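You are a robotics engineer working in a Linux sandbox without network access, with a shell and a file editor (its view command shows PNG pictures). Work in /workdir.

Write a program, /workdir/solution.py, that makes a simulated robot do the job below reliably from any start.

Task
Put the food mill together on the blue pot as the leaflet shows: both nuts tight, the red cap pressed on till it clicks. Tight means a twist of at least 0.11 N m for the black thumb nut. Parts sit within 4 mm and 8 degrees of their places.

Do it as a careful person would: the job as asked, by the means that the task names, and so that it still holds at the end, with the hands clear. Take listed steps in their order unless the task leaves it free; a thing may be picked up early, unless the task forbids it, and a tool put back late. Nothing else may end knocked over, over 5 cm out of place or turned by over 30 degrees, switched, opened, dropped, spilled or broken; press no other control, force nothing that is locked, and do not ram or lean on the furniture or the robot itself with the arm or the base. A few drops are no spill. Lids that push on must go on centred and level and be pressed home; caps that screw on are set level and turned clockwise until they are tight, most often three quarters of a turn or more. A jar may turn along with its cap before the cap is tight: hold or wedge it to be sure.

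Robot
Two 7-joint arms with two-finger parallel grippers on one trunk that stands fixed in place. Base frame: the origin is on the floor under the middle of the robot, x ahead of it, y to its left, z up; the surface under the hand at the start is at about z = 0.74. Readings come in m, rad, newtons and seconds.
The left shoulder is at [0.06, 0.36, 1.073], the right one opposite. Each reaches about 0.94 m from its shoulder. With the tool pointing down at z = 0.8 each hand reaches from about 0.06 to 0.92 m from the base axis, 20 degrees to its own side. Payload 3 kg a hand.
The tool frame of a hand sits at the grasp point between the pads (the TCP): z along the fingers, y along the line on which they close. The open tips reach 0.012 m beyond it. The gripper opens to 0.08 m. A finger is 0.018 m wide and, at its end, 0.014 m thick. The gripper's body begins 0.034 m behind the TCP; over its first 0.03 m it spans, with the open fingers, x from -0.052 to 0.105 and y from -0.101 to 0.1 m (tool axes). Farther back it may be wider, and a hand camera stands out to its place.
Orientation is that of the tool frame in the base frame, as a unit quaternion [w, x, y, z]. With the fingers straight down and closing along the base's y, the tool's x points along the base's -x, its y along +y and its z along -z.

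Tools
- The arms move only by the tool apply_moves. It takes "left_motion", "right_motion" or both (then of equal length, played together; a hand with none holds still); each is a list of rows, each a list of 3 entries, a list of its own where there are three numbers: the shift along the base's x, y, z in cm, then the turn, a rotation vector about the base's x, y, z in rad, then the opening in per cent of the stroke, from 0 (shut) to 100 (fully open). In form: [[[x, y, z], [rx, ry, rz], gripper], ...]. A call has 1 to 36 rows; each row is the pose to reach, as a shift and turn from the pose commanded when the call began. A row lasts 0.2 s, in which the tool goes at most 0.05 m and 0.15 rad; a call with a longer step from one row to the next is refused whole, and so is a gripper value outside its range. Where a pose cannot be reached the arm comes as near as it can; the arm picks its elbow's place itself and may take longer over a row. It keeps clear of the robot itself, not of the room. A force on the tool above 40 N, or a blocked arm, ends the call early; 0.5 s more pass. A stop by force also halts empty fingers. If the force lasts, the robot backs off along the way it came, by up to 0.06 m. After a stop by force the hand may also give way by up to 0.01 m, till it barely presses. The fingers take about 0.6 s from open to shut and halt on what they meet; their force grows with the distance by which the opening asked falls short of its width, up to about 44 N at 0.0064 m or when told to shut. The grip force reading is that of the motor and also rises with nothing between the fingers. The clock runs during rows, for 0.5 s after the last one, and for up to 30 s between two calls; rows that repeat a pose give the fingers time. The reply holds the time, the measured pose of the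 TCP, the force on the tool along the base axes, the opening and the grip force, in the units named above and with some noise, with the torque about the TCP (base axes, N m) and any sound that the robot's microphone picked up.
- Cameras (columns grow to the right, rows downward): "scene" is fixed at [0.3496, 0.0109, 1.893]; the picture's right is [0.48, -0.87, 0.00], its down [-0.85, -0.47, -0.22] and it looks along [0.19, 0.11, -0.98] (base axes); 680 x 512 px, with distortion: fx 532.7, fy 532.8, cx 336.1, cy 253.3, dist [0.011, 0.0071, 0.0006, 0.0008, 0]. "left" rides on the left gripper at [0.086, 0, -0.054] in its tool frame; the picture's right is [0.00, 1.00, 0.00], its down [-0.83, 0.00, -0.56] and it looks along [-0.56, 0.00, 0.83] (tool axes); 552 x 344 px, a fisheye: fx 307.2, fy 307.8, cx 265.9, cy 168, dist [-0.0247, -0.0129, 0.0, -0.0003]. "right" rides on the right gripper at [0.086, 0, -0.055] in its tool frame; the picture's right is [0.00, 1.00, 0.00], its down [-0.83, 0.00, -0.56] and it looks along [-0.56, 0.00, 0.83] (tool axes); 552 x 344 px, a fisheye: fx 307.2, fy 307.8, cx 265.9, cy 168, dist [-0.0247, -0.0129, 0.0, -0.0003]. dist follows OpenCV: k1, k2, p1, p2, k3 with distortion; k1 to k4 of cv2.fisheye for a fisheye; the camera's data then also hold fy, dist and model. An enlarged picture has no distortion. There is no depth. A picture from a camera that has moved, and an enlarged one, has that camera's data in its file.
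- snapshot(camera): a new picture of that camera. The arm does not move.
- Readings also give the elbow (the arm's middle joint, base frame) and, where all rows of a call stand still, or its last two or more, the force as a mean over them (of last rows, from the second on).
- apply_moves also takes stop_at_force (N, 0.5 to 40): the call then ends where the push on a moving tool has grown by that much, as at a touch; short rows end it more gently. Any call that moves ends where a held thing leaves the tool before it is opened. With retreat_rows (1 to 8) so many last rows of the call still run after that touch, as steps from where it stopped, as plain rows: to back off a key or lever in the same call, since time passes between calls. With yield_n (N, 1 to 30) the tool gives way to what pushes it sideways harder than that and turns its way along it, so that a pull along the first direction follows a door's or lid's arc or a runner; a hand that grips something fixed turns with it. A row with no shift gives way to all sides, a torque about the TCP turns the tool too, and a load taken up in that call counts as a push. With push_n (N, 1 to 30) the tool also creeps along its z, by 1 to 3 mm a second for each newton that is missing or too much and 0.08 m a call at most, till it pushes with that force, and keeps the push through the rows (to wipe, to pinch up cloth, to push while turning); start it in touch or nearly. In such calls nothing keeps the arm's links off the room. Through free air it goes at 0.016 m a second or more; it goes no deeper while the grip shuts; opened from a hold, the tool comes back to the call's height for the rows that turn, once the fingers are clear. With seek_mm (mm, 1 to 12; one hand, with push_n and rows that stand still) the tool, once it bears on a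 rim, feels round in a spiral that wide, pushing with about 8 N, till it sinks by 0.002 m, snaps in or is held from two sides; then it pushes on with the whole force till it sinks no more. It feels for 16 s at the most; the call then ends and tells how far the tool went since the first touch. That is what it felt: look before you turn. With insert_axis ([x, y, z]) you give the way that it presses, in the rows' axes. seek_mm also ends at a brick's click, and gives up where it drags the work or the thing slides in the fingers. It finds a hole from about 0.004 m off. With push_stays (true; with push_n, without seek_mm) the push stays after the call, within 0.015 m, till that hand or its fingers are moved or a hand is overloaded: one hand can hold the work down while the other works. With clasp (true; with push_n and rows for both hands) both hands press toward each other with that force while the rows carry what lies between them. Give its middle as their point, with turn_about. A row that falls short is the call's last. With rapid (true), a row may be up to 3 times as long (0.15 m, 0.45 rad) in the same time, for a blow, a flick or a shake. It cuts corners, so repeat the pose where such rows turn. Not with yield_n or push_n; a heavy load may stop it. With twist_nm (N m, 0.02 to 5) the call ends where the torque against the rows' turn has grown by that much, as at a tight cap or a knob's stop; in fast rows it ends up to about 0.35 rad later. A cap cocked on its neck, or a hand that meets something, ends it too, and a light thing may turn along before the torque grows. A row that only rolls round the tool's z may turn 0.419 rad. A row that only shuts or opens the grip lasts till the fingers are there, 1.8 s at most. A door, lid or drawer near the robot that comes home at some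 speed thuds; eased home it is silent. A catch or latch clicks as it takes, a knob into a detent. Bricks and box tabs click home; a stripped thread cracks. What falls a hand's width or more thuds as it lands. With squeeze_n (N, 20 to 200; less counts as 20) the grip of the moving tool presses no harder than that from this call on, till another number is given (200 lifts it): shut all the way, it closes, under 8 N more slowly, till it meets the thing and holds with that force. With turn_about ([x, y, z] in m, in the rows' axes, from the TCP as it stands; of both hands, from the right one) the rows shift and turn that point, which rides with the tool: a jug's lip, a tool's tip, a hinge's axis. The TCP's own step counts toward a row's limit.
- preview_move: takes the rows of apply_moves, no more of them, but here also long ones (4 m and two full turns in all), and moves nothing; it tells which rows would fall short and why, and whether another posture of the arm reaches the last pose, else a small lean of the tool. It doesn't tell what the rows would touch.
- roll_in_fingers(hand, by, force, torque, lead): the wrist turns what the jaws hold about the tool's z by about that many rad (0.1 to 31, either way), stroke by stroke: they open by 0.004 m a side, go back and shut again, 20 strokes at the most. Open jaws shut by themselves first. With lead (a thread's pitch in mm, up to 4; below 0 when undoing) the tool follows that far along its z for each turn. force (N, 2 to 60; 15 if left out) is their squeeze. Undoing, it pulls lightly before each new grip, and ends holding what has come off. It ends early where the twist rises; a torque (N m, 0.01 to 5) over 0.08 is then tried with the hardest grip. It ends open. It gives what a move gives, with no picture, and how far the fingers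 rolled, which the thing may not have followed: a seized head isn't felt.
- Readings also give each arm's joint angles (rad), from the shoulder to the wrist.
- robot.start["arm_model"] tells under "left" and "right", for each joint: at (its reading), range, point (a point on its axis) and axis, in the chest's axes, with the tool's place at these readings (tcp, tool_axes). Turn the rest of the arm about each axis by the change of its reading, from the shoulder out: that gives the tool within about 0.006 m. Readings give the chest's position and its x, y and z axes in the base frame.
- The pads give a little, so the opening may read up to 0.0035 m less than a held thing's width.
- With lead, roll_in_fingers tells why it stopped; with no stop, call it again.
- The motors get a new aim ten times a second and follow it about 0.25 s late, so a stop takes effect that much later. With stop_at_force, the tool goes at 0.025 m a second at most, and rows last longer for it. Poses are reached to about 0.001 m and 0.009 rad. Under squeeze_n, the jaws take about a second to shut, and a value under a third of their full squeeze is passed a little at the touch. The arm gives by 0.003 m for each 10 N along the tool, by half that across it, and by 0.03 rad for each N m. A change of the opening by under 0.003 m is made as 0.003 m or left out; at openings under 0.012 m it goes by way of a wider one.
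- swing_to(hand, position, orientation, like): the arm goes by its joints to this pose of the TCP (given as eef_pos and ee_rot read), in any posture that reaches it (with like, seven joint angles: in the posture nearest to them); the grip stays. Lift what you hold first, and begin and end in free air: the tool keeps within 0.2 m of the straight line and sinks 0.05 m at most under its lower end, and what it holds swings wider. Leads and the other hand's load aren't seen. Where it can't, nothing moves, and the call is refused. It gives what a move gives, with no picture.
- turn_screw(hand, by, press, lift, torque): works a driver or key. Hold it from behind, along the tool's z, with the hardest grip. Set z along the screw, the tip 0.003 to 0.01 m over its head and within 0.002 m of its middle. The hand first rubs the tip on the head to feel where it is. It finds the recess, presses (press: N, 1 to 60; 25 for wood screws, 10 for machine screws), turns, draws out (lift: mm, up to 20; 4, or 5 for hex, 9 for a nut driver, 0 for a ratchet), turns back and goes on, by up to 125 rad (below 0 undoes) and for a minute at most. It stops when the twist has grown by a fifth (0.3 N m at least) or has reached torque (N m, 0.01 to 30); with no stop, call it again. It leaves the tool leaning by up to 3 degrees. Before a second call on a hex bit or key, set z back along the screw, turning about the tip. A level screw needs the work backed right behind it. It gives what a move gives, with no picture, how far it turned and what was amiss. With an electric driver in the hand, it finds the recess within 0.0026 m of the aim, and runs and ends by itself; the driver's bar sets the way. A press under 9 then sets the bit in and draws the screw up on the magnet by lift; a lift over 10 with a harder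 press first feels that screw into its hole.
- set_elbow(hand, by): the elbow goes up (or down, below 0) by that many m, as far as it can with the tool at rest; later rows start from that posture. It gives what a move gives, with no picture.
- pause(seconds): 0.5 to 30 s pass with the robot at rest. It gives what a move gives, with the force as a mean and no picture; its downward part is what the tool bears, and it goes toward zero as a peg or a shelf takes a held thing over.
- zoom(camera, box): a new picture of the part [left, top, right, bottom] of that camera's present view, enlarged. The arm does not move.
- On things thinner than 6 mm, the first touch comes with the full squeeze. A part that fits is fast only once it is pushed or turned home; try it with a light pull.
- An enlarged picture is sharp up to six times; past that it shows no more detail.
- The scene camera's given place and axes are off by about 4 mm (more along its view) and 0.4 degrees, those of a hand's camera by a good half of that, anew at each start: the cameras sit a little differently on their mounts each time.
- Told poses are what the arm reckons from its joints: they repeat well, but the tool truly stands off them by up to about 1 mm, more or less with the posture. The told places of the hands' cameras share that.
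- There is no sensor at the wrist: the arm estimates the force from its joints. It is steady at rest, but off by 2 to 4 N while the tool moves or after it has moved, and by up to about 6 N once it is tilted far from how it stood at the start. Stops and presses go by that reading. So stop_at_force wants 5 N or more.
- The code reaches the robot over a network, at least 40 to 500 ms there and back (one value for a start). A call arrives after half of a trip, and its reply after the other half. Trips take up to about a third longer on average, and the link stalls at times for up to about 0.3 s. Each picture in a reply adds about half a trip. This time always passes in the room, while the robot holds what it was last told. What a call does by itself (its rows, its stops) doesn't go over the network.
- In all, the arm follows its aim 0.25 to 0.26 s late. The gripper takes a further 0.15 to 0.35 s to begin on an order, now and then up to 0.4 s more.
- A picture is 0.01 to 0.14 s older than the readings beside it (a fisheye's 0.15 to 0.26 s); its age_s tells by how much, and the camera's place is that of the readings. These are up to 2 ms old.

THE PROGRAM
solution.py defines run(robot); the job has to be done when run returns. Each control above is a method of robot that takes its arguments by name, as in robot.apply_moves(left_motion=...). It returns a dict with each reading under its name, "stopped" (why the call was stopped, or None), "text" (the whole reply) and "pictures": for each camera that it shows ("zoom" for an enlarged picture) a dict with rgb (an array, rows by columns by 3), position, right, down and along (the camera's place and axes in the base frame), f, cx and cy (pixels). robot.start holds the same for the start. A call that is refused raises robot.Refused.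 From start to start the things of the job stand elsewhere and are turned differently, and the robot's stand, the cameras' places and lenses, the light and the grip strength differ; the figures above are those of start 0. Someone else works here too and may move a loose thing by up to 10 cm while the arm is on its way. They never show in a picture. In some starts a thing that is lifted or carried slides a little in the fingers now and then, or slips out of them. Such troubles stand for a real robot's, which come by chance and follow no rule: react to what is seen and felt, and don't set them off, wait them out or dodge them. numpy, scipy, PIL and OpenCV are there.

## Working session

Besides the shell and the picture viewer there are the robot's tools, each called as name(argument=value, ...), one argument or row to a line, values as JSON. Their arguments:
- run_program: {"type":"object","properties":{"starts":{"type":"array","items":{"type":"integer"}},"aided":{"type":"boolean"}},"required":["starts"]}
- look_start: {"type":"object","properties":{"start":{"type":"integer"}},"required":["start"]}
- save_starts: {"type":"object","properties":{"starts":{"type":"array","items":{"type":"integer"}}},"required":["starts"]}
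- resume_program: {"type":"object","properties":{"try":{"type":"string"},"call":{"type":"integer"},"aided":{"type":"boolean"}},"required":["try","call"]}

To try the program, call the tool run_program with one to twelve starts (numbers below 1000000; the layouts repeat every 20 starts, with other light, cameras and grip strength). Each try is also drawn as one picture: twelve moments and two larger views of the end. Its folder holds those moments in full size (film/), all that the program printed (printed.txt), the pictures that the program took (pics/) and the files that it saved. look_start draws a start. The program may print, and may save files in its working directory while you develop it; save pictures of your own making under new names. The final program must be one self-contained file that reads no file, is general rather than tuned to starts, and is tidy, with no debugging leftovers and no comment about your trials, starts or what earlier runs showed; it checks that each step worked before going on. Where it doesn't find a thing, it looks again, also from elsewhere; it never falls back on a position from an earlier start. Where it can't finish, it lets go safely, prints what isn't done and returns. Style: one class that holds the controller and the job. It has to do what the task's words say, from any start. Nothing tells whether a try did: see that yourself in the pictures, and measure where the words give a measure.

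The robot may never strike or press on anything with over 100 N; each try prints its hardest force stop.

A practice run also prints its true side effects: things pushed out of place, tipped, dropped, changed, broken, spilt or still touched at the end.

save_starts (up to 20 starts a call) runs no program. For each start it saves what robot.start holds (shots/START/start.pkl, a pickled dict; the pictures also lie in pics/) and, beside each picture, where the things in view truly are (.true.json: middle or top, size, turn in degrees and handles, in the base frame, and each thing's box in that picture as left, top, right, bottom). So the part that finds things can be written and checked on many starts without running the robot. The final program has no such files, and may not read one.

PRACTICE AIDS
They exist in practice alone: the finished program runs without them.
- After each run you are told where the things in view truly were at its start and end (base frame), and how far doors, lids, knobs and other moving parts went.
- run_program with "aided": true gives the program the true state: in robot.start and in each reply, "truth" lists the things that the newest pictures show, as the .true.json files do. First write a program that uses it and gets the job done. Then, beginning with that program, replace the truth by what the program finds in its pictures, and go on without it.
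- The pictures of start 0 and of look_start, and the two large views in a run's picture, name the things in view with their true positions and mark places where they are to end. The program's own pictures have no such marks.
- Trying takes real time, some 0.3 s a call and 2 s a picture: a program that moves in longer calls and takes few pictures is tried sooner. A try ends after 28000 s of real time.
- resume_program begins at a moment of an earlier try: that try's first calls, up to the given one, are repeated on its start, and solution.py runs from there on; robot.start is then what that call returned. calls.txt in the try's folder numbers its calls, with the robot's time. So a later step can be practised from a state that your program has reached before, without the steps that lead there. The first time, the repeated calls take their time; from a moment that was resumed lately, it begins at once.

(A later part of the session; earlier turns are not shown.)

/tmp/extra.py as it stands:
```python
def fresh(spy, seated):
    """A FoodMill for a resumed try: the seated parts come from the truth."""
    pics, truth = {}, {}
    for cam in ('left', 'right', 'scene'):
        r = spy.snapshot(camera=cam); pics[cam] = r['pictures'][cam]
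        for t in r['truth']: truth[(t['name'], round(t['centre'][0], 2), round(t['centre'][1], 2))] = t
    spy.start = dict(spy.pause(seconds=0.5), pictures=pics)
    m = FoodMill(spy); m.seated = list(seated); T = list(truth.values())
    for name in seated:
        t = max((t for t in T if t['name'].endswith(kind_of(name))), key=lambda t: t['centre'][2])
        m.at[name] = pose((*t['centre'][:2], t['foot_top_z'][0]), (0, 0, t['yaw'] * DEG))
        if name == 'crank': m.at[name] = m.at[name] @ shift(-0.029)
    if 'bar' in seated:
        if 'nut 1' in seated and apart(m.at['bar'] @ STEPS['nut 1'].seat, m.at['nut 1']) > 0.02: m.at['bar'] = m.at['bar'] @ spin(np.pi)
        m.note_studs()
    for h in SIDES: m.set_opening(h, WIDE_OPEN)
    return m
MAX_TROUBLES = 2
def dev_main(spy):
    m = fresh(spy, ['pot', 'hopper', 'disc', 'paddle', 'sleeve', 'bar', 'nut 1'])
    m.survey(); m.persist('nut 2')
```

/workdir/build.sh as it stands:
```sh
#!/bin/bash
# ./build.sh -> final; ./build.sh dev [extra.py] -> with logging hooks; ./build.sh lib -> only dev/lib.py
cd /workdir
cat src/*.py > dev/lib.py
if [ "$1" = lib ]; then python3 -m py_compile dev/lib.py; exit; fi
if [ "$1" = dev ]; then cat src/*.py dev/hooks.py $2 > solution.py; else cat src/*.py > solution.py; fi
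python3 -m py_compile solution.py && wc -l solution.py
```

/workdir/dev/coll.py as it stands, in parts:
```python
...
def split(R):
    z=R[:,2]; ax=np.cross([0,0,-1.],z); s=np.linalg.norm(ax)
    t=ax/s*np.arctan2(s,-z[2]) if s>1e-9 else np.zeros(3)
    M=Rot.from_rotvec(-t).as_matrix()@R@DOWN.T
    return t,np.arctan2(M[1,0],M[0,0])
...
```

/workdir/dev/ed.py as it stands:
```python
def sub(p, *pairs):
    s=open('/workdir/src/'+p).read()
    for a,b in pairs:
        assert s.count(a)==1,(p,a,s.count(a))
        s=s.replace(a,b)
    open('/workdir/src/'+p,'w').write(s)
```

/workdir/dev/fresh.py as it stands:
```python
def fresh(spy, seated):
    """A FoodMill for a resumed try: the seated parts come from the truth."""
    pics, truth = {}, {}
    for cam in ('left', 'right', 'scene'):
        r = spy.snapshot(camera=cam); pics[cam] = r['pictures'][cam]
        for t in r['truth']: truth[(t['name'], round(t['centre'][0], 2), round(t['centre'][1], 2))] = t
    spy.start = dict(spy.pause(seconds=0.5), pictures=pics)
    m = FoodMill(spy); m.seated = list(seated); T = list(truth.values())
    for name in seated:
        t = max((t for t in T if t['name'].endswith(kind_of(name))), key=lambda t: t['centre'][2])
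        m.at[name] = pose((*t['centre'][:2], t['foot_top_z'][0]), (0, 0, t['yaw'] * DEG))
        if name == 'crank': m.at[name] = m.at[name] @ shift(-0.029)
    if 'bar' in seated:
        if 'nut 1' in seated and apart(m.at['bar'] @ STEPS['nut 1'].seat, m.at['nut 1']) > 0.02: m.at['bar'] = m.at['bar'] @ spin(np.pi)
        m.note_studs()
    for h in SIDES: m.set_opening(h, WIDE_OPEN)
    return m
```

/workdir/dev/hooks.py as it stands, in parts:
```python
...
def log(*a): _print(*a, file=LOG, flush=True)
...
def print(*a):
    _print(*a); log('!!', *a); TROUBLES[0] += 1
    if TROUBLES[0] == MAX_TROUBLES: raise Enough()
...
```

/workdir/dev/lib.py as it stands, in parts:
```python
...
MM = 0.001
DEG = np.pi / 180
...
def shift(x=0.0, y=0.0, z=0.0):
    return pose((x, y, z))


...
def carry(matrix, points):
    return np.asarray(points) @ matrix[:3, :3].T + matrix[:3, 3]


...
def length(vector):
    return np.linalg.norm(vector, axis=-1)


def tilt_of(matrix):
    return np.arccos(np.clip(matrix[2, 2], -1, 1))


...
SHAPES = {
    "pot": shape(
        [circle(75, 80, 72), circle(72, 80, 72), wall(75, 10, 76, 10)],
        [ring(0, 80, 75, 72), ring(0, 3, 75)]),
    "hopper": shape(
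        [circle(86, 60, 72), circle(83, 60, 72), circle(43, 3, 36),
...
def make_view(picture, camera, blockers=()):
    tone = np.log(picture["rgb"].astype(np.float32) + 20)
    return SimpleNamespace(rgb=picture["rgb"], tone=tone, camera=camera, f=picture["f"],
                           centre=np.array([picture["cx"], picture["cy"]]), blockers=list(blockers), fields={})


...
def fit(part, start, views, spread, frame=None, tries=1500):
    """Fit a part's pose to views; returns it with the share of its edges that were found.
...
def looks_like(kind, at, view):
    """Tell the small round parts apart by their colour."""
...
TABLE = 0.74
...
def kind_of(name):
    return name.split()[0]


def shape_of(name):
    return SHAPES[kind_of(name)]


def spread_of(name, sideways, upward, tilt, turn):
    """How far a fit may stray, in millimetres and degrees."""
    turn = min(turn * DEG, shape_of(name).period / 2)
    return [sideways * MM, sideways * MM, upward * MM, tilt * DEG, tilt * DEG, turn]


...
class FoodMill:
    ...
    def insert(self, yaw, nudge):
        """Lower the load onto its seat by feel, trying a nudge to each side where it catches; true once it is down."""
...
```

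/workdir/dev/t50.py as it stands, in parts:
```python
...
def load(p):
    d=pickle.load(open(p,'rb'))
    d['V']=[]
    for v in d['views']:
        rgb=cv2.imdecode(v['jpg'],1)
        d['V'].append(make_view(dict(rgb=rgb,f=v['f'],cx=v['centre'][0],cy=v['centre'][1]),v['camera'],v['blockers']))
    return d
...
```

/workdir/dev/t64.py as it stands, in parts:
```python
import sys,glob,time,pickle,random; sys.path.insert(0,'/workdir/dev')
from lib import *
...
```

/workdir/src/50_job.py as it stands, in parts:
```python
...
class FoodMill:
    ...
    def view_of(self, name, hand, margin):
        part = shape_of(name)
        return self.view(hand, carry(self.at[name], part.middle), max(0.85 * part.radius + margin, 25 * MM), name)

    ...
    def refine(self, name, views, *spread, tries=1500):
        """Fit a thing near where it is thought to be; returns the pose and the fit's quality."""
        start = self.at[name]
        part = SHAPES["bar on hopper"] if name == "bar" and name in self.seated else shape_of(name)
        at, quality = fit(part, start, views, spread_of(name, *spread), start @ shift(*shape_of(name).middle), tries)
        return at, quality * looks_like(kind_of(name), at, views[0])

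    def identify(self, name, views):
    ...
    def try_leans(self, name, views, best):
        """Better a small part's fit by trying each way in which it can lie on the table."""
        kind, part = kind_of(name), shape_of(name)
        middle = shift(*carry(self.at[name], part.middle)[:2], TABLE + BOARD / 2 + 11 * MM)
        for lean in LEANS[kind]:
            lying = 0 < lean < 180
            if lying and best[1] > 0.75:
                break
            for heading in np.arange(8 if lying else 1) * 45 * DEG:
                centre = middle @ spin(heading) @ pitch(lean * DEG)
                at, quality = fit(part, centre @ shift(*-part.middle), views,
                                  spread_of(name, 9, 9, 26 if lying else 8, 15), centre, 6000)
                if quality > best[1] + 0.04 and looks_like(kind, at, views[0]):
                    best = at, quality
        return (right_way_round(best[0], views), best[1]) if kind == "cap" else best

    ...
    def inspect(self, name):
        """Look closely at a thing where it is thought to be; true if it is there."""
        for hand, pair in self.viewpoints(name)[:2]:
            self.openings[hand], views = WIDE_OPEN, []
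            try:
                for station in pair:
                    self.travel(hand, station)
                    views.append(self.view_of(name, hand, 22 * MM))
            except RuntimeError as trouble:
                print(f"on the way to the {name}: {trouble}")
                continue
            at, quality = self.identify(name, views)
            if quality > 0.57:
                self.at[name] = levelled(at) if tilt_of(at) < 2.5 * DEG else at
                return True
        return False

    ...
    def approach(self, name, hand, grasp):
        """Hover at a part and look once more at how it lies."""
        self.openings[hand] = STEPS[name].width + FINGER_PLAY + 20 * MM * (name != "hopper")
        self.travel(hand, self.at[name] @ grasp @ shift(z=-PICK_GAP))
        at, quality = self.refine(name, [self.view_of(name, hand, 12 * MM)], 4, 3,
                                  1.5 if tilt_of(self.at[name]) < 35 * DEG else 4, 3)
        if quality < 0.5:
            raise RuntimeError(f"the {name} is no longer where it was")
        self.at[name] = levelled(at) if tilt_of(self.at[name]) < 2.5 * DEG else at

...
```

resume_program(
  try="053_start170",
  call=591,
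  aided=true,
)

```text
start 170: the program ran to its end; ended at 1160 s after 9 calls; force stops 0; side effects: none; picture: runs/054_start170/film.png
truly, at the start (base frame, m): blue enamel pot middle [0.602, 0.101, 0.78], turned -39.0 degrees; mill hopper middle [0.585, 0.418, 0.788], turned -94.0 degrees; sieve disc middle [0.6, -0.284, 0.757], turned 92.0 degrees; mill paddle middle [0.582, -0.062, 0.79], turned -93.0 degrees; spacer sleeve middle [0.459, 0.082, 0.754], turned 77.0 degrees; cross bar middle [0.419, 0.393, 0.752], turned 84.0 degrees; mill crank middle [0.505, -0.214, 0.771], turned -90.0 degrees; black thumb nut middle [0.434, 0.019, 0.748], turned 160.0 degrees; black thumb nut middle [0.406, 0.11, 0.748], turned 87.0 degrees; red spindle cap middle [0.463, -0.293, 0.757], turned 148.0 degrees; paddle board middle [0.53, -0.175, 0.752], turned -90.0 degrees; hopper board middle [0.54, 0.421, 0.744], turned -94.0 degrees; food mill leaflet middle [0.893, 0.119, 0.873], turned -98.0 degrees
truly, at the end (base frame, m): blue enamel pot middle [0.602, 0.101, 0.78], turned -39.0 degrees; mill hopper middle [0.585, 0.418, 0.788], turned -94.0 degrees; sieve disc middle [0.6, -0.284, 0.757], turned 92.0 degrees; mill paddle middle [0.582, -0.063, 0.79], turned -93.0 degrees; spacer sleeve middle [0.459, 0.082, 0.754], turned 77.0 degrees; cross bar middle [0.419, 0.393, 0.752], turned 84.0 degrees; mill crank middle [0.481, -0.146, 0.76], turned -96.0 degrees; black thumb nut middle [0.434, 0.019, 0.748], turned 160.0 degrees; black thumb nut middle [0.441, -0.138, 0.756], turned -96.0 degrees; red spindle cap middle [0.463, 0.178, 0.749], turned -97.0 degrees; hopper board middle [0.54, 0.421, 0.744], turned -94.0 degrees
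left the left arm fell short
left [0.4 0.6 1.1] [-0.836, -0.428, 0.098, 2.539, 0.049, 1.031, -0.773]
left [0.4 0.6 1.1] [-0.836, -0.428, 0.098, 2.539, 0.049, 1.031, -0.773]
right [ 0.4 -0.6  1.1] [-0.602, -0.428, -0.124, 2.539, -0.063, 1.031, -0.677]
right [ 0.4 -0.6  1.1] [-0.602, -0.428, -0.124, 2.539, -0.063, 1.031, -0.677]
end t=1160.1 calls=9 cpu=1 real=9
```

```bash
cd /workdir && cut -c1-330 runs/054_start170/log.txt; cat /tmp/t64_0.log /tmp/t64_1.log; ls /tmp/t64_*.pkl
```

```text
    #4 t=1150.1 l [446.4 188.2 799.3] w 0.0556 F [-0.7, 1.4, 0.4] M [-0.07, -0.03, 0.09] {'seconds': 0.5} 
    #5 t=1151.3 l [446.4 188.2 799.3] w 0.0797 F [-0.7, 1.4, 0.5] M [-0.06, -0.02, 0.09]  
    #6 t=1152.1 r [ 359.9 -630.1 1059.4] w 0.0799 F [0.7, 0.6, 0.4] M [-0.08, 0.0, 0.16]  
[[-2.197, -0.459, 2.431, 2.71, -0.874, -0.473, 0.712], [-0.602, -0.428, -0.124, 2.539, -0.063, 1.031, -0.677]]
    #7 t=1154.6 l [416.3 339.4 933.5] w 0.0797 F [-1.2, 0.9, 0.5] M [-0.09, -0.21, 0.09]  left hand out of reach, approached as far as the arm can: row 6 (row 6: joint 6, 7 at its end (1 is at the shoulder); short by 0.012 m and 0.017 rad)
    #8 t=1155.4 l [416.3 339.  935.6] w 0.0797 F [-1.3, 1.6, 0.2] M [-0.18, -0.18, -0.01]  left hand out of reach, approached as far as the arm can: row 1 (row 1: joint 6, 7 at its end (1 is at the shoulder); short by 0.04 m and 0.0 rad)
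    #9 t=1160.1 l [ 360.1  629.6 1059.7] w 0.0797 F [0.1, 2.5, 0.4] M [-0.24, 0.17, 0.04] {'hand': 'left', 'position': [0.36, 0.63, 1.06], 'orientation': [0.0, 0.0, 1.0, 0.0], 'like': [-0.73, -0.5, 0.0, 2.5, 0.0, 1.15, -0.73]} 
!! left the left arm fell short
!! end t=1160.1 calls=9 cpu=1 real=9
376 320 232
376 320 232
/tmp/t64_1.pkl
```

```bash
cd /workdir && sleep 45; ls /tmp/t64_*.pkl; cat > /tmp/a.py <<'EOF'
import sys,pickle; sys.path.insert(0,'/workdir/dev')
from lib import *
np.set_printoptions(precision=2, suppress=True, linewidth=200)
D=pickle.load(open('/tmp/t64_0.pkl','rb'))+pickle.load(open('/tmp/t64_1.pkl','rb'))
def low(kind,at): return (carry(at,np.vstack([SHAPES[kind].cloud]))[:,2].min()-TABLE)/MM
for kind in ('nut','cap','sleeve'):
  for d in sorted([d for d in D if d['kind']==kind],key=lambda d:-1 if d['t'] is None else d['t']['tilt']):
    H=d['H']; t=d['t']
    if t is not None and t['tilt']<20 and H[0][2]>0.8 and len(sys.argv)<2: continue
    by={}
    for l,at,q,c in H:
        if l not in by or q>by[l][1]: by[l]=(at,q,c)
    best=max(H,key=lambda h:h[2])
    if t is None and best[2]<0.5: continue
    s=' '.join(f"{l}:{q:.2f}/{tilt_of(at)/DEG:.0f}/{low(kind,at):.1f}" for l,(at,q,c) in by.items())
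    col=[None if c is None else np.r_[c[0][1][1]/c[1][1],c[0][1][0]*c[0][1][2]/c[0][1][1]**2,c[0][1][2]/c[1][2],c[0][2][2]/c[1][2]] for c in best[3]]
    print(d['f'][14:-4].replace('_start',' '), None if t is None else (t['tilt'],round(t['foot_top_z'][0]*1000-740)), s, *col)
EOF
python3 /tmp/a.py | cut -c1-250
```

```text
/tmp/t64_0.pkl
/tmp/t64_1.pkl
053 169/fit153_nut None first:0.34/1/6.5 0:0.36/6/-0.6 180:0.25/169/1.0 90:0.52/64/1.6 50:0.48/64/1.4 [0.47 0.96 0.55 0.74] [0.94 0.91 0.92 0.97]
053 163/fit099_nut None first:0.66/42/-6.5 0:0.51/9/2.4 180:0.45/172/1.0 90:0.52/68/7.4 50:0.79/36/2.5 [0.19 1.06 0.18 0.25] [0.16 1.04 0.15 0.21]
053 178/fit203_nut None first:0.12/2/-1.3 0:0.12/6/-1.7 180:0.13/174/5.4 90:0.50/117/-6.8 50:0.27/63/2.0 [0.86 1.   0.83 0.88] [0.85 0.94 0.86 0.92]
053 169/fit134_nut None first:0.14/1/5.8 0:0.16/5/9.9 180:0.16/172/13.8 90:0.55/66/2.8 50:0.43/66/5.0 [1.04 0.94 1.02 1.07] [0.9  0.94 0.89 0.91]
053 165/fit610_nut None first:0.51/70/4.1 0:0.46/6/10.0 180:0.33/171/12.3 90:0.84/114/-6.7 50:0.56/70/7.5 [0.72 0.95 0.7  0.89] [0.36 1.   0.39 0.43]
053 169/fit212_nut None first:0.58/63/8.1 0:0.47/8/8.2 180:0.43/169/7.8 90:0.64/65/9.4 50:0.60/64/2.3 [0.42 0.9  0.42 0.47] [0.54 0.94 0.61 0.75]
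053 165/fit572_nut None first:0.14/0/2.5 0:0.28/10/-1.5 180:0.24/170/5.7 90:0.74/72/3.6 50:0.70/72/3.0 [0.34 1.03 0.38 0.42] [0.45 0.97 0.49 1.04]
053 165/fit629_nut None first:0.69/79/-0.2 0:0.41/10/13.7 180:0.35/172/14.2 90:0.83/114/-4.8 50:0.59/79/2.0 [0.77 0.95 0.73 1.02] [0.39 0.91 0.42 0.46]
053 163/fit080_nut None first:0.29/3/4.9 0:0.47/8/0.5 180:0.34/172/1.7 90:0.40/95/5.5 50:0.55/71/2.3 [0.44 1.04 0.41 0.42] [0.4  1.01 0.37 0.39]
053 178/fit450_nut None first:0.14/2/-1.3 0:0.12/9/-2.1 180:0.15/173/6.4 90:0.51/118/-3.6 50:0.31/62/0.7 [0.85 0.99 0.84 0.9 ] [0.84 0.97 0.88 0.97]
035 93/fit081_nut (0, 0) first:0.73/1/0.0 0:0.68/1/-0.1 180:0.58/179/4.2 90:0.49/112/-4.1 50:0.50/27/-4.0 [0.3  0.97 0.36 0.38] [0.26 0.94 0.31 0.33]
035 96/fit082_nut (0, 0) first:0.65/1/0.3 0:0.67/1/0.3 180:0.55/179/4.2 90:0.55/67/-2.2 50:0.54/26/-4.3 [0.32 0.97 0.39 0.41] [0.32 0.99 0.39 0.41]
043 189/fit165_nut (0, 8) first:0.71/1/8.5 0:0.77/1/8.4 180:0.43/179/12.9 90:0.49/117/-7.7 50:0.39/26/7.1 [0.45 1.   0.43 0.45] [0.37 1.01 0.39 0.4 ]
035 86/fit093_nut (0, 0) first:0.77/1/-0.4 0:0.79/1/-0.4 180:0.64/179/4.4 90:0.62/65/-2.8 50:0.53/24/-3.2 [0.31 0.96 0.34 0.36] [0.27 1.04 0.32 0.35]
053 161/fit015_nut (0, 8) first:0.78/1/7.9 0:0.81/1/7.9 180:0.49/179/12.4 90:0.38/113/4.3 50:0.38/50/5.9 [0.35 0.96 0.31 0.33] [0.42 1.02 0.4  0.43]
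035 93/fit109_nut (0, 0) first:0.64/1/0.1 0:0.65/1/0.2 180:0.45/179/4.2 90:0.45/112/-2.0 50:0.43/25/-2.2 [0.3  0.95 0.36 0.38] [0.29 0.97 0.35 0.37]
043 192/fit091_nut (0, 0) first:0.76/1/-0.4 0:0.76/0/-0.1 180:0.54/179/4.4 90:0.43/114/-3.5 50:0.45/27/-2.2 [0.32 0.97 0.39 0.4 ] [0.33 0.97 0.41 0.42]
030 65/fit089_nut (0, 0) first:0.79/1/-0.4 0:0.82/1/-0.4 180:0.49/179/3.9 90:0.38/112/-2.4 50:0.36/27/-2.2 [0.34 1.06 0.41 0.43] [0.31 1.06 0.37 0.38]
053 165/fit007_nut (0, 0) first:0.70/1/0.2 0:0.72/1/-0.3 180:0.52/178/3.9 90:0.48/114/-2.2 50:0.43/35/0.2 [0.3  1.02 0.37 0.39] [0.29 0.99 0.35 0.38]
043 192/fit109_nut (0, 0) first:0.69/1/0.2 0:0.72/1/-0.2 180:0.47/179/4.6 90:0.44/113/-2.4 50:0.40/24/-4.2 [0.31 0.99 0.38 0.41] [0.33 0.99 0.41 0.43]
030 65/fit071_nut (0, 0) first:0.75/1/-1.1 0:0.74/1/-1.2 180:0.43/179/3.6 90:0.38/61/-3.1 50:0.36/58/-3.2 [0.31 1.07 0.38 0.4 ] [0.33 1.11 0.41 0.43]
043 171/fit107_nut (0, 0) first:0.78/1/0.1 0:0.77/1/0.1 180:0.50/178/4.8 90:0.47/114/-3.2 50:0.45/26/-3.7 [0.31 1.03 0.38 0.39] [0.3  1.06 0.37 0.38]
033 82/fit099_nut (0, 0) first:0.23/2/5.8 0:0.75/1/0.1 180:0.46/178/4.5 90:0.39/113/-2.7 50:0.38/32/-0.7 [0.31 1.02 0.39 0.39] [0.25 1.02 0.31 0.33]
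030 70/fit069_nut (0, 0) first:0.75/1/0.4 0:0.79/1/0.2 180:0.60/178/5.0 90:0.61/62/-2.3 50:0.59/31/-1.5 [0.29 1.02 0.36 0.38] [0.29 1.02 0.36 0.39]
035 94/fit071_nut (0, 0) first:0.78/1/-0.7 0:0.78/1/-0.7 180:0.48/179/3.8 90:0.38/114/-3.0 50:0.36/27/-3.2 [0.3  1.04 0.36 0.38] [0.29 1.02 0.35 0.36]
053 177/fit078_nut (0, 8) first:0.49/27/5.8 0:0.86/0/8.1 180:0.63/180/12.5 [0.48 1.05 0.45 0.47] [0.37 1.04 0.34 0.36]
043 171/fit144_nut (0, 0) first:0.20/34/-3.4 0:0.73/1/-0.8 180:0.54/179/3.6 90:0.43/114/-3.1 50:0.47/24/-3.4 [0.3  1.04 0.37 0.39] [0.31 1.03 0.37 0.39]
030 77/fit069_nut (0, 0) first:0.76/1/0.5 0:0.76/1/0.6 180:0.45/178/4.7 90:0.37/114/-2.3 50:0.40/25/-2.3 [0.31 1.06 0.39 0.41] [0.31 1.02 0.38 0.4 ]
053 169/fit073_nut (0, 0) first:0.77/0/0.8 0:0.77/2/0.5 180:0.58/179/4.9 90:0.53/67/-1.7 50:0.52/28/-1.6 [0.34 0.97 0.4  0.42] [0.34 0.96 0.41 0.43]
043 164/fit137_nut (0, 8) first:0.73/0/8.3 0:0.71/1/8.3 180:0.57/179/12.7 90:0.56/62/6.0 50:0.57/25/8.0 [0.41 0.97 0.37 0.39] [0.4  0.95 0.36 0.38]
043 189/fit106_nut (0, 8) first:0.76/1/8.3 0:0.77/1/8.2 180:0.47/179/13.0 90:0.43/116/5.3 50:0.42/49/5.1 [0.36 1.01 0.34 0.35] [0.38 1.01 0.36 0.37]
030 67/fit076_nut (0, 8) first:0.76/1/7.2 0:0.75/1/7.2 180:0.61/180/11.7 90:0.57/112/4.8 50:0.60/24/3.2 [0.38 1.08 0.37 0.39] [0.41 1.04 0.39 0.43]
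030 63/fit070_nut (0, 0) first:0.69/1/0.2 0:0.69/1/0.2 180:0.44/179/4.6 90:0.37/118/-3.6 50:0.37/27/-4.0 [0.33 1.01 0.4  0.42] [0.34 1.01 0.41 0.42]
030 72/fit070_nut (0, 0) first:0.77/0/0.8 0:0.77/1/0.7 180:0.60/178/5.2 90:0.51/115/-2.7 50:0.53/29/-2.1 [0.3  1.02 0.37 0.38] [0.3  1.02 0.37 0.38]
053 165/fit077_nut (0, 0) first:0.34/27/-2.9 0:0.75/1/0.2 180:0.55/179/4.5 90:0.46/69/-1.3 50:0.47/59/-1.3 [0.31 0.97 0.38 0.39] [0.28 0.94 0.34 0.37]
043 189/fit101_nut (0, 8) first:0.42/2/12.1 0:0.73/1/7.8 180:0.53/178/12.3 90:0.42/115/6.0 50:0.41/24/4.6 [0.35 1.03 0.34 0.35] [0.37 1.03 0.36 0.37]
030 63/fit090_nut (0, 8) first:0.79/1/7.4 0:0.79/1/7.4 180:0.48/179/11.7 90:0.36/116/4.8 50:0.37/55/5.5 [0.41 0.99 0.38 0.39] [0.37 0.99 0.35 0.35]
030 66/fit079_nut (0, 0) first:0.71/0/-0.2 0:0.75/0/-0.2 180:0.47/179/4.2 90:0.41/66/-3.4 50:0.42/24/-3.0 [0.31 0.99 0.36 0.37] [0.33 1.02 0.4  0.41]
033 89/fit123_nut (0, 0) first:0.77/0/-0.2 0:0.79/1/-0.1 180:0.46/178/3.9 90:0.39/112/-2.4 50:0.40/26/-0.8 [0.31 1.09 0.39 0.41] [0.33 1.08 0.42 0.43]
053 177/fit128_nut (0, 0) first:0.77/1/1.0 0:0.77/1/1.0 180:0.47/179/5.6 90:0.37/114/-2.0 50:0.36/28/-3.4 [0.26 1.04 0.32 0.35] [0.23 1.03 0.29 0.32]
053 160/fit077_nut (0, 0) first:0.50/3/4.2 0:0.77/1/0.3 180:0.62/173/3.5 90:0.62/62/-3.1 50:0.57/25/-1.1 [0.3  0.98 0.37 0.39] [0.26 0.97 0.31 0.34]
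033 84/fit070_nut (0, 0) first:0.74/1/0.8 0:0.75/1/0.8 180:0.40/178/5.5 90:0.37/114/-1.5 50:0.38/32/-1.6 [0.3  1.08 0.37 0.38] [0.28 1.05 0.35 0.36]
053 178/fit086_nut (0, 0) first:0.74/0/-0.1 0:0.75/1/-0.1 180:0.58/179/4.5 90:0.55/113/-3.1 50:0.57/27/-3.2 [0.29 0.99 0.35 0.37] [0.28 1.04 0.35 0.37]
053 172/fit076_nut (0, 8) first:0.37/21/3.7 0:0.81/1/9.3 180:0.59/179/13.5 90:0.60/117/6.6 50:0.54/38/1.5 [0.39 0.93 0.35 0.37] [0.39 0.98 0.37 0.38]
030 66/fit099_nut (90, -3) first:0.49/3/-1.2 0:0.49/7/-0.6 180:0.50/172/3.9 90:0.85/90/-0.3 50:0.63/65/0.4 [0.29 1.   0.35 0.41] [0.34 1.   0.37 0.46]
035 86/fit124_nut (90, 5) first:0.70/91/8.1 0:0.49/3/7.1 180:0.51/175/12.8 90:0.66/91/8.0 50:0.49/24/7.6 [0.31 1.06 0.32 0.38] [0.33 0.98 0.32 0.37]
048 206/fit003_nut (90, 4) first:0.27/2/8.4 0:0.31/7/9.6 180:0.28/172/11.0 90:0.81/90/8.8 50:0.37/35/11.6 [0.32 1.03 0.32 0.36] [0.38 1.02 0.37 0.45]
052 206/fit003_nut (90, 4) first:0.34/3/8.3 0:0.39/0/9.2 180:0.35/177/13.3 90:0.78/90/8.8 50:0.38/28/8.8 [0.32 1.07 0.31 0.34] [0.34 1.06 0.32 0.38]
053 161/fit217_nut (90, 3) first:0.24/1/8.5 0:0.28/9/9.1 180:0.25/173/14.0 90:0.85/90/8.8 50:0.38/35/6.2 [0.35 1.02 0.33 0.38] [0.4  1.01 0.39 0.46]
053 167/fit057_nut (90, 5) first:0.31/4/7.5 0:0.34/11/8.8 180:0.33/174/12.2 90:0.76/90/8.7 50:0.42/76/5.8 [0.39 0.96 0.37 0.4 ] [0.41 0.98 0.39 0.44]
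053 170/fit175_nut (90, -5) first:0.37/2/3.8 0:0.40/7/4.4 180:0.42/170/6.3 90:0.79/90/0.4 50:0.52/71/0.2 [0.39 1.04 0.46 0.58] [0.4  1.02 0.46 0.53]
053 172/fit064_nut (90, 7) first:0.50/3/4.7 0:0.51/5/4.8 180:0.52/171/10.0 90:0.77/91/8.0 50:0.55/80/3.2 [0.38 1.   0.37 0.45] [0.43 1.02 0.43 0.48]
053 172/fit405_nut (90, -5) first:0.82/90/1.3 0:0.53/11/0.4 180:0.57/171/5.8 90:0.86/90/1.2 [0.33 1.02 0.4  0.44] [0.37 1.02 0.45 0.49]
053 177/fit058_nut (90, 5) first:0.23/3/8.3 0:0.25/10/10.0 180:0.22/171/13.3 90:0.72/90/9.8 50:0.33/36/9.5 [0.35 1.03 0.32 0.35] [0.29 1.03 0.27 0.3 ]
030 66/fit111_nut (90, 5) first:0.86/90/8.5 0:0.45/12/8.8 180:0.46/171/13.3 [0.32 0.99 0.33 0.36] [0.36 0.97 0.34 0.39]
035 86/fit112_nut (90, -3) first:0.48/2/-0.5 0:0.51/8/-0.8 180:0.42/172/4.0 90:0.87/90/-0.3 [0.28 0.96 0.33 0.39] [0.31 0.98 0.34 0.43]
043 171/fit132_nut (90, -3) first:0.33/3/1.5 0:0.38/9/2.0 180:0.40/171/0.2 90:0.84/91/-0.4 50:0.47/66/-5.5 [0.36 1.03 0.41 0.47] [0.38 1.03 0.44 0.54]
052 206/fit015_nut (90, 3) first:0.49/90/4.9 0:0.33/10/7.5 180:0.34/169/10.9 90:0.84/90/9.0 50:0.43/74/1.0 [0.36 1.06 0.38 0.41] [0.27 1.08 0.26 0.29]
053 161/fit057_nut (90, 7) first:0.28/1/5.5 0:0.31/8/3.8 180:0.32/176/10.7 90:0.83/90/9.0 50:0.42/78/7.0 [0.3  1.03 0.29 0.33] [0.32 0.99 0.3  0.33]
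053 161/fit229_nut (90, 3) first:0.71/90/9.5 0:0.29/10/8.1 180:0.28/172/11.3 90:0.77/90/9.1 50:0.41/80/8.2 [0.33 0.99 0.3  0.34] [0.31 0.97 0.28 0.33]
053 165/fit065_nut (90, 4) first:0.44/3/6.4 0:0.45/8/6.0 180:0.42/172/12.2 90:0.74/91/8.0 50:0.48/30/6.4 [0.27 0.99 0.27 0.36] [0.29 0.97 0.29 0.39]
053 172/fit394_nut (90, -5) first:0.56/2/0.6 0:0.55/8/-1.5 180:0.64/170/5.7 90:0.87/90/1.1 [0.35 1.   0.41 0.46] [0.36 1.02 0.44 0.48]
053 172/fit408_nut (90, -5) first:0.86/90/0.3 0:0.54/9/0.6 180:0.57/170/3.9 [0.33 1.   0.4  0.45] [0.37 1.02 0.46 0.5 ]
053 160/fit371_nut (180, 8) first:0.77/1/3.4 0:0.78/1/3.4 180:0.78/179/8.0 90:0.64/115/-3.2 50:0.61/26/2.1 [0.29 1.05 0.29 0.41] [0.37 1.01 0.4  0.49]
053 162/fit213_nut (180, 0) first:0.75/179/-1.2 0:0.42/4/-1.6 180:0.75/179/-1.3 90:0.42/117/-7.1 50:0.47/68/-3.8 [0.29 1.02 0.35 0.4 ] [0.31 1.06 0.34 0.39]
053 162/fit236_nut (180, 8) first:0.30/120/9.6 0:0.39/5/6.6 180:0.38/176/11.9 90:0.44/116/1.5 50:0.40/54/3.2 [0.3  1.08 0.29 0.36] [0.28 1.05 0.28 0.33]
053 167/fit088_nut (180, 8) first:0.10/90/6.5 0:0.22/10/-2.0 180:0.22/173/4.7 90:0.29/97/-1.4 50:0.37/32/3.9 [0.3  0.98 0.27 0.4 ] [0.4  1.04 0.37 0.42]
053 167/fit111_nut (180, 0) first:0.40/120/1.9 0:0.40/4/-0.3 180:0.46/176/4.6 90:0.50/110/-4.4 50:0.45/40/-1.1 [0.28 0.98 0.33 0.43] [0.26 1.   0.3  0.47]
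053 169/fit115_nut (180, 8) first:0.63/1/3.7 0:0.62/1/3.6 180:0.66/178/7.9 90:0.55/62/2.0 50:0.58/30/1.1 [0.28 0.93 0.25 0.33] [0.33 1.02 0.32 0.41]
048 206/fit038_nut (180, 8) first:0.56/2/2.2 0:0.70/2/3.3 180:0.79/178/7.7 90:0.48/67/0.5 50:0.47/30/1.0 [0.24 1.   0.22 0.34] [0.2  1.04 0.19 0.3 ]
053 162/fit193_nut (180, 0) first:0.37/2/-1.2 0:0.43/8/-2.4 180:0.60/179/-0.5 90:0.42/111/-6.8 50:0.46/69/-1.5 [0.29 1.07 0.35 0.4 ] [0.33 1.02 0.35 0.38]
053 162/fit217_nut (180, 8) first:0.13/123/9.9 0:0.34/7/-2.1 180:0.34/178/-0.5 90:0.40/116/1.8 50:0.38/26/1.9 [0.31 1.02 0.31 0.36] [0.31 1.07 0.31 0.36]
053 162/fit255_nut (180, 8) first:0.67/1/1.9 0:0.68/1/1.8 180:0.67/178/6.9 90:0.43/117/0.2 50:0.43/51/0.7 [0.31 1.05 0.31 0.35] [0.31 1.   0.29 0.35]
053 167/fit069_nut (180, 8) first:0.14/87/5.4 0:0.26/7/-1.3 180:0.29/177/-2.2 90:0.30/61/-4.9 50:0.35/46/-4.8 [0.41 1.06 0.38 0.4 ] [0.45 1.06 0.42 0.44]
053 167/fit107_nut (180, 8) first:0.69/1/3.2 0:0.68/1/3.2 180:0.75/178/7.8 90:0.55/63/2.6 50:0.55/57/1.2 [0.23 0.96 0.22 0.34] [0.29 0.95 0.26 0.38]
053 167/fit130_nut (180, 0) first:0.26/119/4.3 0:0.35/6/7.3 180:0.29/173/12.7 90:0.42/108/-1.5 50:0.39/39/3.5 [0.28 0.95 0.32 0.37] [0.26 1.   0.31 0.38]
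053 174/fit360_cap None first:0.47/3/6.1 0:0.50/3/6.0 90:0.51/68/-2.4 [0.9  0.84 0.61 0.69] [0.92 0.84 0.61 0.65]
053 174/fit200_cap None first:0.31/2/3.8 0:0.37/9/5.3 90:0.58/83/6.4 [0.42 1.04 0.39 0.41] [0.39 1.02 0.37 0.39]
053 172/fit200_cap None first:0.52/0/6.9 0:0.50/1/6.9 90:0.45/114/-1.2 [0.95 0.82 0.6  0.65] [0.9  0.83 0.56 0.6 ]
053 172/fit290_cap None first:0.49/3/5.2 0:0.63/9/1.1 90:0.59/88/-0.6 [0.38 1.   0.36 0.37] [0.38 1.04 0.37 0.39]
053 172/fit230_cap None first:0.55/2/6.0 0:0.50/3/6.0 90:0.50/70/-2.0 [0.93 0.88 0.6  0.69] [1.   0.87 0.63 0.71]
053 160/fit276_cap None first:0.46/3/5.8 0:0.49/4/5.7 90:0.55/67/-3.4 [0.78 0.86 0.53 0.71] [0.72 0.86 0.5  0.62]
053 172/fit220_cap None first:0.46/2/6.7 0:0.47/3/6.6 90:0.52/111/-1.7 [0.99 0.88 0.63 0.7 ] [0.93 0.87 0.6  0.65]
053 169/fit292_cap None first:0.40/2/7.0 0:0.51/3/2.4 90:0.71/64/1.7 [0.44 0.8  0.4  0.46] [0.44 0.9  0.47 0.68]
053 160/fit156_cap None first:0.40/1/7.1 0:0.36/7/2.7 90:0.66/66/9.6 [0.25 1.03 0.22 0.32] [0.19 0.99 0.16 0.29]
053 165/fit403_cap None first:0.40/3/8.6 0:0.41/8/7.4 90:0.60/116/-2.8 [0.75 1.02 0.77 0.92] [0.54 0.97 0.58 0.76]
053 172/fit270_cap None first:0.53/2/6.1 0:0.51/3/6.0 90:0.49/114/-2.7 [0.99 0.89 0.63 0.7 ] [0.97 0.89 0.62 0.67]
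043 192/fit156_cap (0, 8) first:0.13/1/26.0 0:0.96/0/7.5 [0.39 2.64 0.33 0.35] [0.42 2.53 0.37 0.4 ]
053 172/fit079_cap (0, 0) first:0.71/1/0.3 0:0.75/1/0.0 90:0.43/108/-5.2 [0.37 2.51 0.42 0.45] [0.37 2.42 0.42 0.46]
053 162/fit274_cap (0, 8) first:0.47/0/7.9 0:0.45/1/8.0 90:0.33/70/1.2 [0.43 2.8  0.38 0.4 ] [0.41 2.76 0.36 0.38]
053 163/fit211_cap (0, 0) first:0.30/22/-4.1 0:0.94/0/-0.0 [0.34 2.67 0.38 0.42] [0.31 2.6  0.33 0.39]
035 94/fit123_cap (0, 8) first:0.70/0/8.6 0:0.67/1/8.6 90:0.37/101/5.3 [0.38 2.66 0.35 0.4 ] [0.44 2.56 0.42 0.46]
053 177/fit842_cap (85, 4) first:0.35/2/4.5 0:0.36/9/0.8 90:0.66/95/7.8 [0.35 2.81 0.33 0.38] [0.49 2.33 0.47 0.56]
053 161/fit095_cap (87, 4) first:0.27/3/8.5 0:0.28/7/8.6 90:0.83/87/7.4 [0.41 2.63 0.35 0.37] [0.41 2.69 0.35 0.41]
053 170/fit213_cap (87, 4) first:0.35/3/8.5 0:0.31/11/9.6 90:0.71/86/7.3 [0.44 3.07 0.38 0.43] [0.46 2.86 0.38 0.41]
053 177/fit112_cap (87, -4) first:0.36/3/4.4 0:0.36/8/-3.7 90:0.60/86/-0.6 [0.29 2.74 0.31 0.35] [0.31 2.91 0.31 0.41]
053 178/fit926_cap (87, 4) first:0.35/2/4.7 0:0.36/10/3.9 90:0.78/93/6.1 [0.35 2.68 0.31 0.34] [0.38 2.72 0.33 0.43]
053 163/fit200_cap (88, 4) first:0.32/3/7.7 0:0.34/9/8.4 90:0.76/89/7.8 [0.4  2.58 0.41 0.46] [0.39 2.58 0.38 0.42]
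053 167/fit175_cap (88, -4) first:0.35/1/-0.1 0:0.49/12/-2.5 90:0.73/92/-0.4 [0.39 2.56 0.44 0.51] [0.38 2.34 0.41 0.44]
053 161/fit106_cap (88, -4) first:0.79/89/-0.1 0:0.32/11/-3.5 90:0.81/88/-0.1 [0.34 2.73 0.39 0.43] [0.33 2.58 0.36 0.4 ]
053 163/fit144_cap (88, 4) first:0.39/2/5.4 0:0.40/8/4.5 90:0.84/92/7.4 [0.39 2.54 0.33 0.36] [0.38 2.54 0.33 0.37]
053 161/fit286_cap (90, 6) first:0.32/3/2.0 0:0.37/8/4.6 90:0.86/91/8.2 [0.42 2.79 0.37 0.43] [0.35 2.71 0.29 0.35]
053 162/fit305_cap (90, 6) first:0.27/2/5.2 0:0.30/9/4.0 90:0.79/90/6.9 [0.48 2.78 0.42 0.65] [0.38 2.86 0.33 0.38]
053 178/fit853_cap (90, -2) first:0.29/3/4.3 0:0.32/11/2.8 90:0.73/90/-0.7 [0.36 2.67 0.4  0.43] [0.35 2.68 0.38 0.42]
053 167/fit186_cap (180, 8) first:0.24/32/6.5 0:0.92/0/11.2 [0.44 2.57 0.39 0.4 ] [0.5  2.45 0.43 0.46]
053 172/fit330_sleeve (0, 0) first:0.74/0/1.3 0:0.73/1/0.7 90:0.33/90/-4.0 [1.21 0.91 1.42 1.56] [1.06 0.91 1.23 1.44]
033 96/fit040_sleeve (0, 8) first:0.70/1/7.6 0:0.70/0/7.2 90:0.50/73/-8.1 [1.44 0.95 1.4  1.43] [1.21 0.99 1.2  1.34]
033 89/fit051_sleeve (90, 4) first:0.25/115/4.7 0:0.18/6/-8.5 90:0.95/90/7.2 [1.54 0.98 1.37 1.47] [1.57 0.98 1.38 1.42]
053 161/fit134_sleeve (90, 4) first:0.15/1/-0.9 0:0.22/11/-8.4 90:0.89/90/6.5 [1.49 0.97 1.34 1.38] [1.33 0.97 1.19 1.22]
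053 169/fit386_sleeve (90, 4) first:0.88/90/6.6 0:0.20/9/-4.4 [1.57 0.95 1.43 1.52] [1.66 0.94 1.5  1.53]
053 178/fit889_sleeve (90, -4) first:0.24/4/-1.3 0:0.23/8/-8.6 90:0.94/90/-0.4 [1.17 0.99 1.37 1.41] [1.2  0.97 1.39 1.42]
053 178/fit901_sleeve (90, -4) first:0.94/90/-0.7 0:0.29/9/-9.2 [1.02 0.96 1.18 1.32] [1.26 0.97 1.46 1.52]
053 169/fit375_sleeve (90, 4) first:0.17/3/-1.3 0:0.22/9/-4.3 90:0.80/90/6.8 [1.59 0.94 1.45 1.52] [1.75 0.93 1.56 1.59]
053 169/fit389_sleeve (90, 4) first:0.80/90/7.2 0:0.20/9/-4.1 90:0.80/90/7.2 [1.57 0.94 1.43 1.52] [1.66 0.93 1.49 1.51]
053 178/fit899_sleeve (90, -4) first:0.95/90/-0.4 0:0.28/7/-8.6 [1.2  0.98 1.38 1.42] [1.21 0.98 1.42 1.43]
053 161/fit155_sleeve (180, 8) first:0.10/30/4.7 0:0.32/6/3.2 90:0.34/90/0.4 [1.21 0.94 1.05 1.43] [1.02 0.97 0.95 1.33]
053 161/fit145_sleeve (180, 8) first:0.08/31/5.2 0:0.30/6/3.6 90:0.36/90/1.5 [1.06 0.94 0.98 1.07] [0.79 0.96 0.76 0.95]
053 161/fit165_sleeve (180, 8) first:0.72/0/6.9 0:0.90/0/7.3 [1.14 0.95 1.06 1.25] [1.02 0.96 0.93 1.28]
```

```bash
cd /workdir && python3 - <<'EOF'
import sys; sys.path.insert(0,'dev')
from ed import sub
sub('50_job.py',
('''        at, quality = fit(part, start, views, spread_of(name, *spread), start @ shift(*shape_of(name).middle), tries)
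        return at, quality * looks_like(kind_of(name), at, views[0])
''','''        return fit(part, start, views, spread_of(name, *spread), start @ shift(*shape_of(name).middle), tries)
'''),
('''        """Better a small part's fit by trying each way in which it can lie on the table."""
''','''        """Better a small part's fit by trying each way in which it can lie on the table.

        A nut on its head shows every edge of an upright one, so a fit that is nearly as good tells of it.
        """
'''),
('''                if quality > best[1] + 0.04 and looks_like(kind, at, views[0]):
''','''                if quality > best[1] + (-0.06 if lean == 180 else 0.04):
'''),
('''            if quality > 0.57:
                self.at[name] = levelled''','''            if quality > 0.57 and looks_like(kind_of(name), at, views[0]):
                self.at[name] = levelled'''))
EOF
./build.sh lib
cat > dev/t65.py <<'EOF'
import sys,glob,time,pickle,random; sys.path.insert(0,'/workdir/dev')
from lib import *
np.set_printoptions(precision=2, suppress=True, linewidth=170)
def views_of(d):
    return [make_view(dict(rgb=cv2.imdecode(v['jpg'],1),f=v['f'],cx=v['centre'][0],cy=v['centre'][1]),v['camera'],v['blockers']) for v in d['views']]
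R={}
for run in sorted(glob.glob('/workdir/runs/0[3-5]*')):
  try:
    if 'T.tilt' not in open(run+'/log.txt').read(): continue
  except OSError: continue
  for f in sorted(glob.glob(run+'/fit*.pkl')):
    kind=f[:-4].split('_')[-1]
    if kind not in sys.argv[1:] or len(R.get(kind,[]))>=60: continue
    d=pickle.load(open(f,'rb'))
    if len(d['views'])!=1 or abs(d['spread'][0]-4*MM)>1e-6 or abs(d['spread'][2]-3*MM)>1e-6 or not d['truth'] or d['q']<0.5 or tilt_of(d['start'])>35*DEG: continue
    part=SHAPES[kind]; mid=carry(d['at'],part.middle); t=min(d['truth'],key=lambda t:length(mid-t['centre']))
    if length(mid-t['centre'])>0.012: continue
    row=[np.r_[(carry(d['start'],part.middle)-t['centre'])*1000,0]]; views=views_of(d)
    for z in (3,1,0.5):
        sp=np.array(d['spread']); sp[2]=z*MM
        at,q=fit(part,d['start'],views,sp,d['frame'],d['tries']); row.append(np.r_[(carry(at,part.middle)-t['centre'])*1000,q])
    R.setdefault(kind,[]).append(row)
for k,v in R.items():
    v=np.array(v); print(k,len(v))
    for i,l in enumerate(('start',3,1,0.5)):
        e=v[:,i,:3]-[0,0,np.median(v[:,0,2])]
        print('  ',l,'rms',np.sqrt((e**2).mean(0)),'max',np.abs(e).max(0),'q',v[:,i,3].mean().round(2),v[:,i,3].min().round(2))
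EOF
(python3 dev/t65.py nut cap sleeve disc > /tmp/a0 &); python3 dev/t65.py paddle bar crank hopper > /tmp/a1; sleep 5; cat /tmp/a0 /tmp/a1
```

```text
disc 60
   start rms [0.57 0.71 0.5 ] max [1.93 2.23 1.33] q 0.0 0.0
   3 rms [0.47 0.64 0.54] max [1.32 2.05 1.96] q 0.97 0.92
   1 rms [0.45 0.63 0.52] max [1.32 2.05 1.89] q 0.97 0.92
   0.5 rms [0.46 0.7  0.43] max [1.32 2.19 1.04] q 0.97 0.92
sleeve 43
   start rms [0.63 0.53 0.49] max [1.31 1.19 1.26] q 0.0 0.0
   3 rms [0.52 0.61 0.43] max [1.42 1.77 1.45] q 0.96 0.81
   1 rms [0.52 0.62 0.4 ] max [1.43 1.77 1.33] q 0.96 0.86
   0.5 rms [0.55 0.71 0.36] max [1.45 2.59 1.09] q 0.95 0.59
nut 60
   start rms [0.71 0.58 0.52] max [1.77 1.59 1.65] q 0.0 0.0
   3 rms [0.58 0.67 0.81] max [1.51 2.08 1.64] q 0.77 0.6
   1 rms [0.6  0.65 0.59] max [1.56 2.16 1.48] q 0.77 0.62
   0.5 rms [0.64 0.73 0.51] max [1.66 2.25 1.56] q 0.77 0.65
cap 52
   start rms [0.61 0.57 0.48] max [1.42 2.08 1.33] q 0.0 0.0
   3 rms [0.47 0.58 0.42] max [1.14 1.93 1.19] q 0.95 0.76
   1 rms [0.48 0.57 0.38] max [1.14 1.94 1.02] q 0.94 0.71
   0.5 rms [0.51 0.58 0.4 ] max [1.27 1.96 1.15] q 0.92 0.54
hopper 60
   start rms [0.8 0.9 0.5] max [2.49 3.15 1.35] q 0.0 0.0
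   3 rms [0.5  0.57 0.64] max [1.23 1.15 1.24] q 0.89 0.81
   1 rms [0.49 0.57 0.63] max [1.2  1.19 1.21] q 0.89 0.81
   0.5 rms [0.56 0.58 0.59] max [1.91 1.21 1.23] q 0.88 0.78
paddle 60
   start rms [0.75 0.6  0.63] max [1.79 1.59 1.27] q 0.0 0.0
   3 rms [0.51 0.52 0.44] max [1.26 1.46 1.09] q 0.93 0.83
   1 rms [0.51 0.53 0.42] max [1.25 1.43 1.07] q 0.93 0.83
   0.5 rms [0.5  0.55 0.48] max [1.21 1.36 1.52] q 0.92 0.83
bar 45
   start rms [0.7  0.64 0.52] max [2.07 1.44 1.27] q 0.0 0.0
   3 rms [0.47 0.53 0.5 ] max [1.47 1.33 0.93] q 0.98 0.96
   1 rms [0.47 0.51 0.45] max [1.47 1.32 0.88] q 0.98 0.95
   0.5 rms [0.47 0.55 0.44] max [1.47 1.67 0.99] q 0.98 0.94
crank 60
   start rms [0.67 0.67 0.6 ] max [1.67 2.07 1.82] q 0.0 0.0
   3 rms [0.69 0.67 0.66] max [1.49 1.79 1.69] q 0.86 0.77
   1 rms [0.67 0.62 0.56] max [1.24 1.52 1.54] q 0.86 0.77
   0.5 rms [0.67 0.58 0.54] max [1.42 1.41 1.44] q 0.86 0.75
```

```bash
cd /workdir && python3 - <<'EOF'
import sys; sys.path.insert(0,'dev')
from ed import sub
sub('50_job.py',
('''[self.view_of(name, hand, 12 * MM)], 4, 3,
''','''[self.view_of(name, hand, 12 * MM)], 4, 1,
'''))
EOF
./build.sh lib; (python3 dev/t63.py 0 > /tmp/a0 &); timeout 560 python3 dev/t63.py 1 > /tmp/a1; sleep 8; cat /tmp/a0 /tmp/a1 | grep -c . ; cat /tmp/a0 /tmp/a1 | grep -E 'BAD|180' | cut -c1-140
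```

```text
94
029_start42/fit023_cap.pkl q 0.78 first 0.87 tilt 179/180 [ 0.2 -0.4  0.4] 0.6 
048_start206/fit038_nut.pkl q 0.79 first 0.57 tilt 178/180 [-1.1  0.3  0.1] 1.3 
053_start162/fit213_nut.pkl q 0.75 first 0.76 tilt 179/180 [-0.2  0.1 -1. ] 9.1 
053_start167/fit175_cap.pkl q 0.73 first 0.33 tilt 92/88 [-0.7 -3.3 -0.2] 2.4 BAD
053_start169/fit115_nut.pkl q 0.66 first 0.62 tilt 178/180 [-0.4  0.7  0.4] 10.5 
053_start160/fit371_nut.pkl q 0.78 first 0.76 tilt 179/180 [ 0.4 -0.4  0.2] 1.4 
053_start162/fit193_nut.pkl q 0.60 first 0.39 tilt 179/180 [-0.5 -0.2 -0.2] 9.2 
053_start162/fit255_nut.pkl q 0.67 first 0.71 tilt 178/180 [-1.  -0.4 -0.8] 9.7 
053_start167/fit107_nut.pkl q 0.75 first 0.68 tilt 178/180 [-0.1 -0.2  0.1] 1.5 
053_start167/fit186_cap.pkl q 0.92 first 0.24 tilt 180/180 [-0.  -0.5  0.1] 0.6 
```

```bash
cd /workdir && ./build.sh && cp solution.py old/solution_055.py && awk 'length>120' solution.py | wc -l && python3 -m pyflakes solution.py 2>&1 | head
```

```text
1612 solution.py
0
python3.13: No module named pyflakes
```

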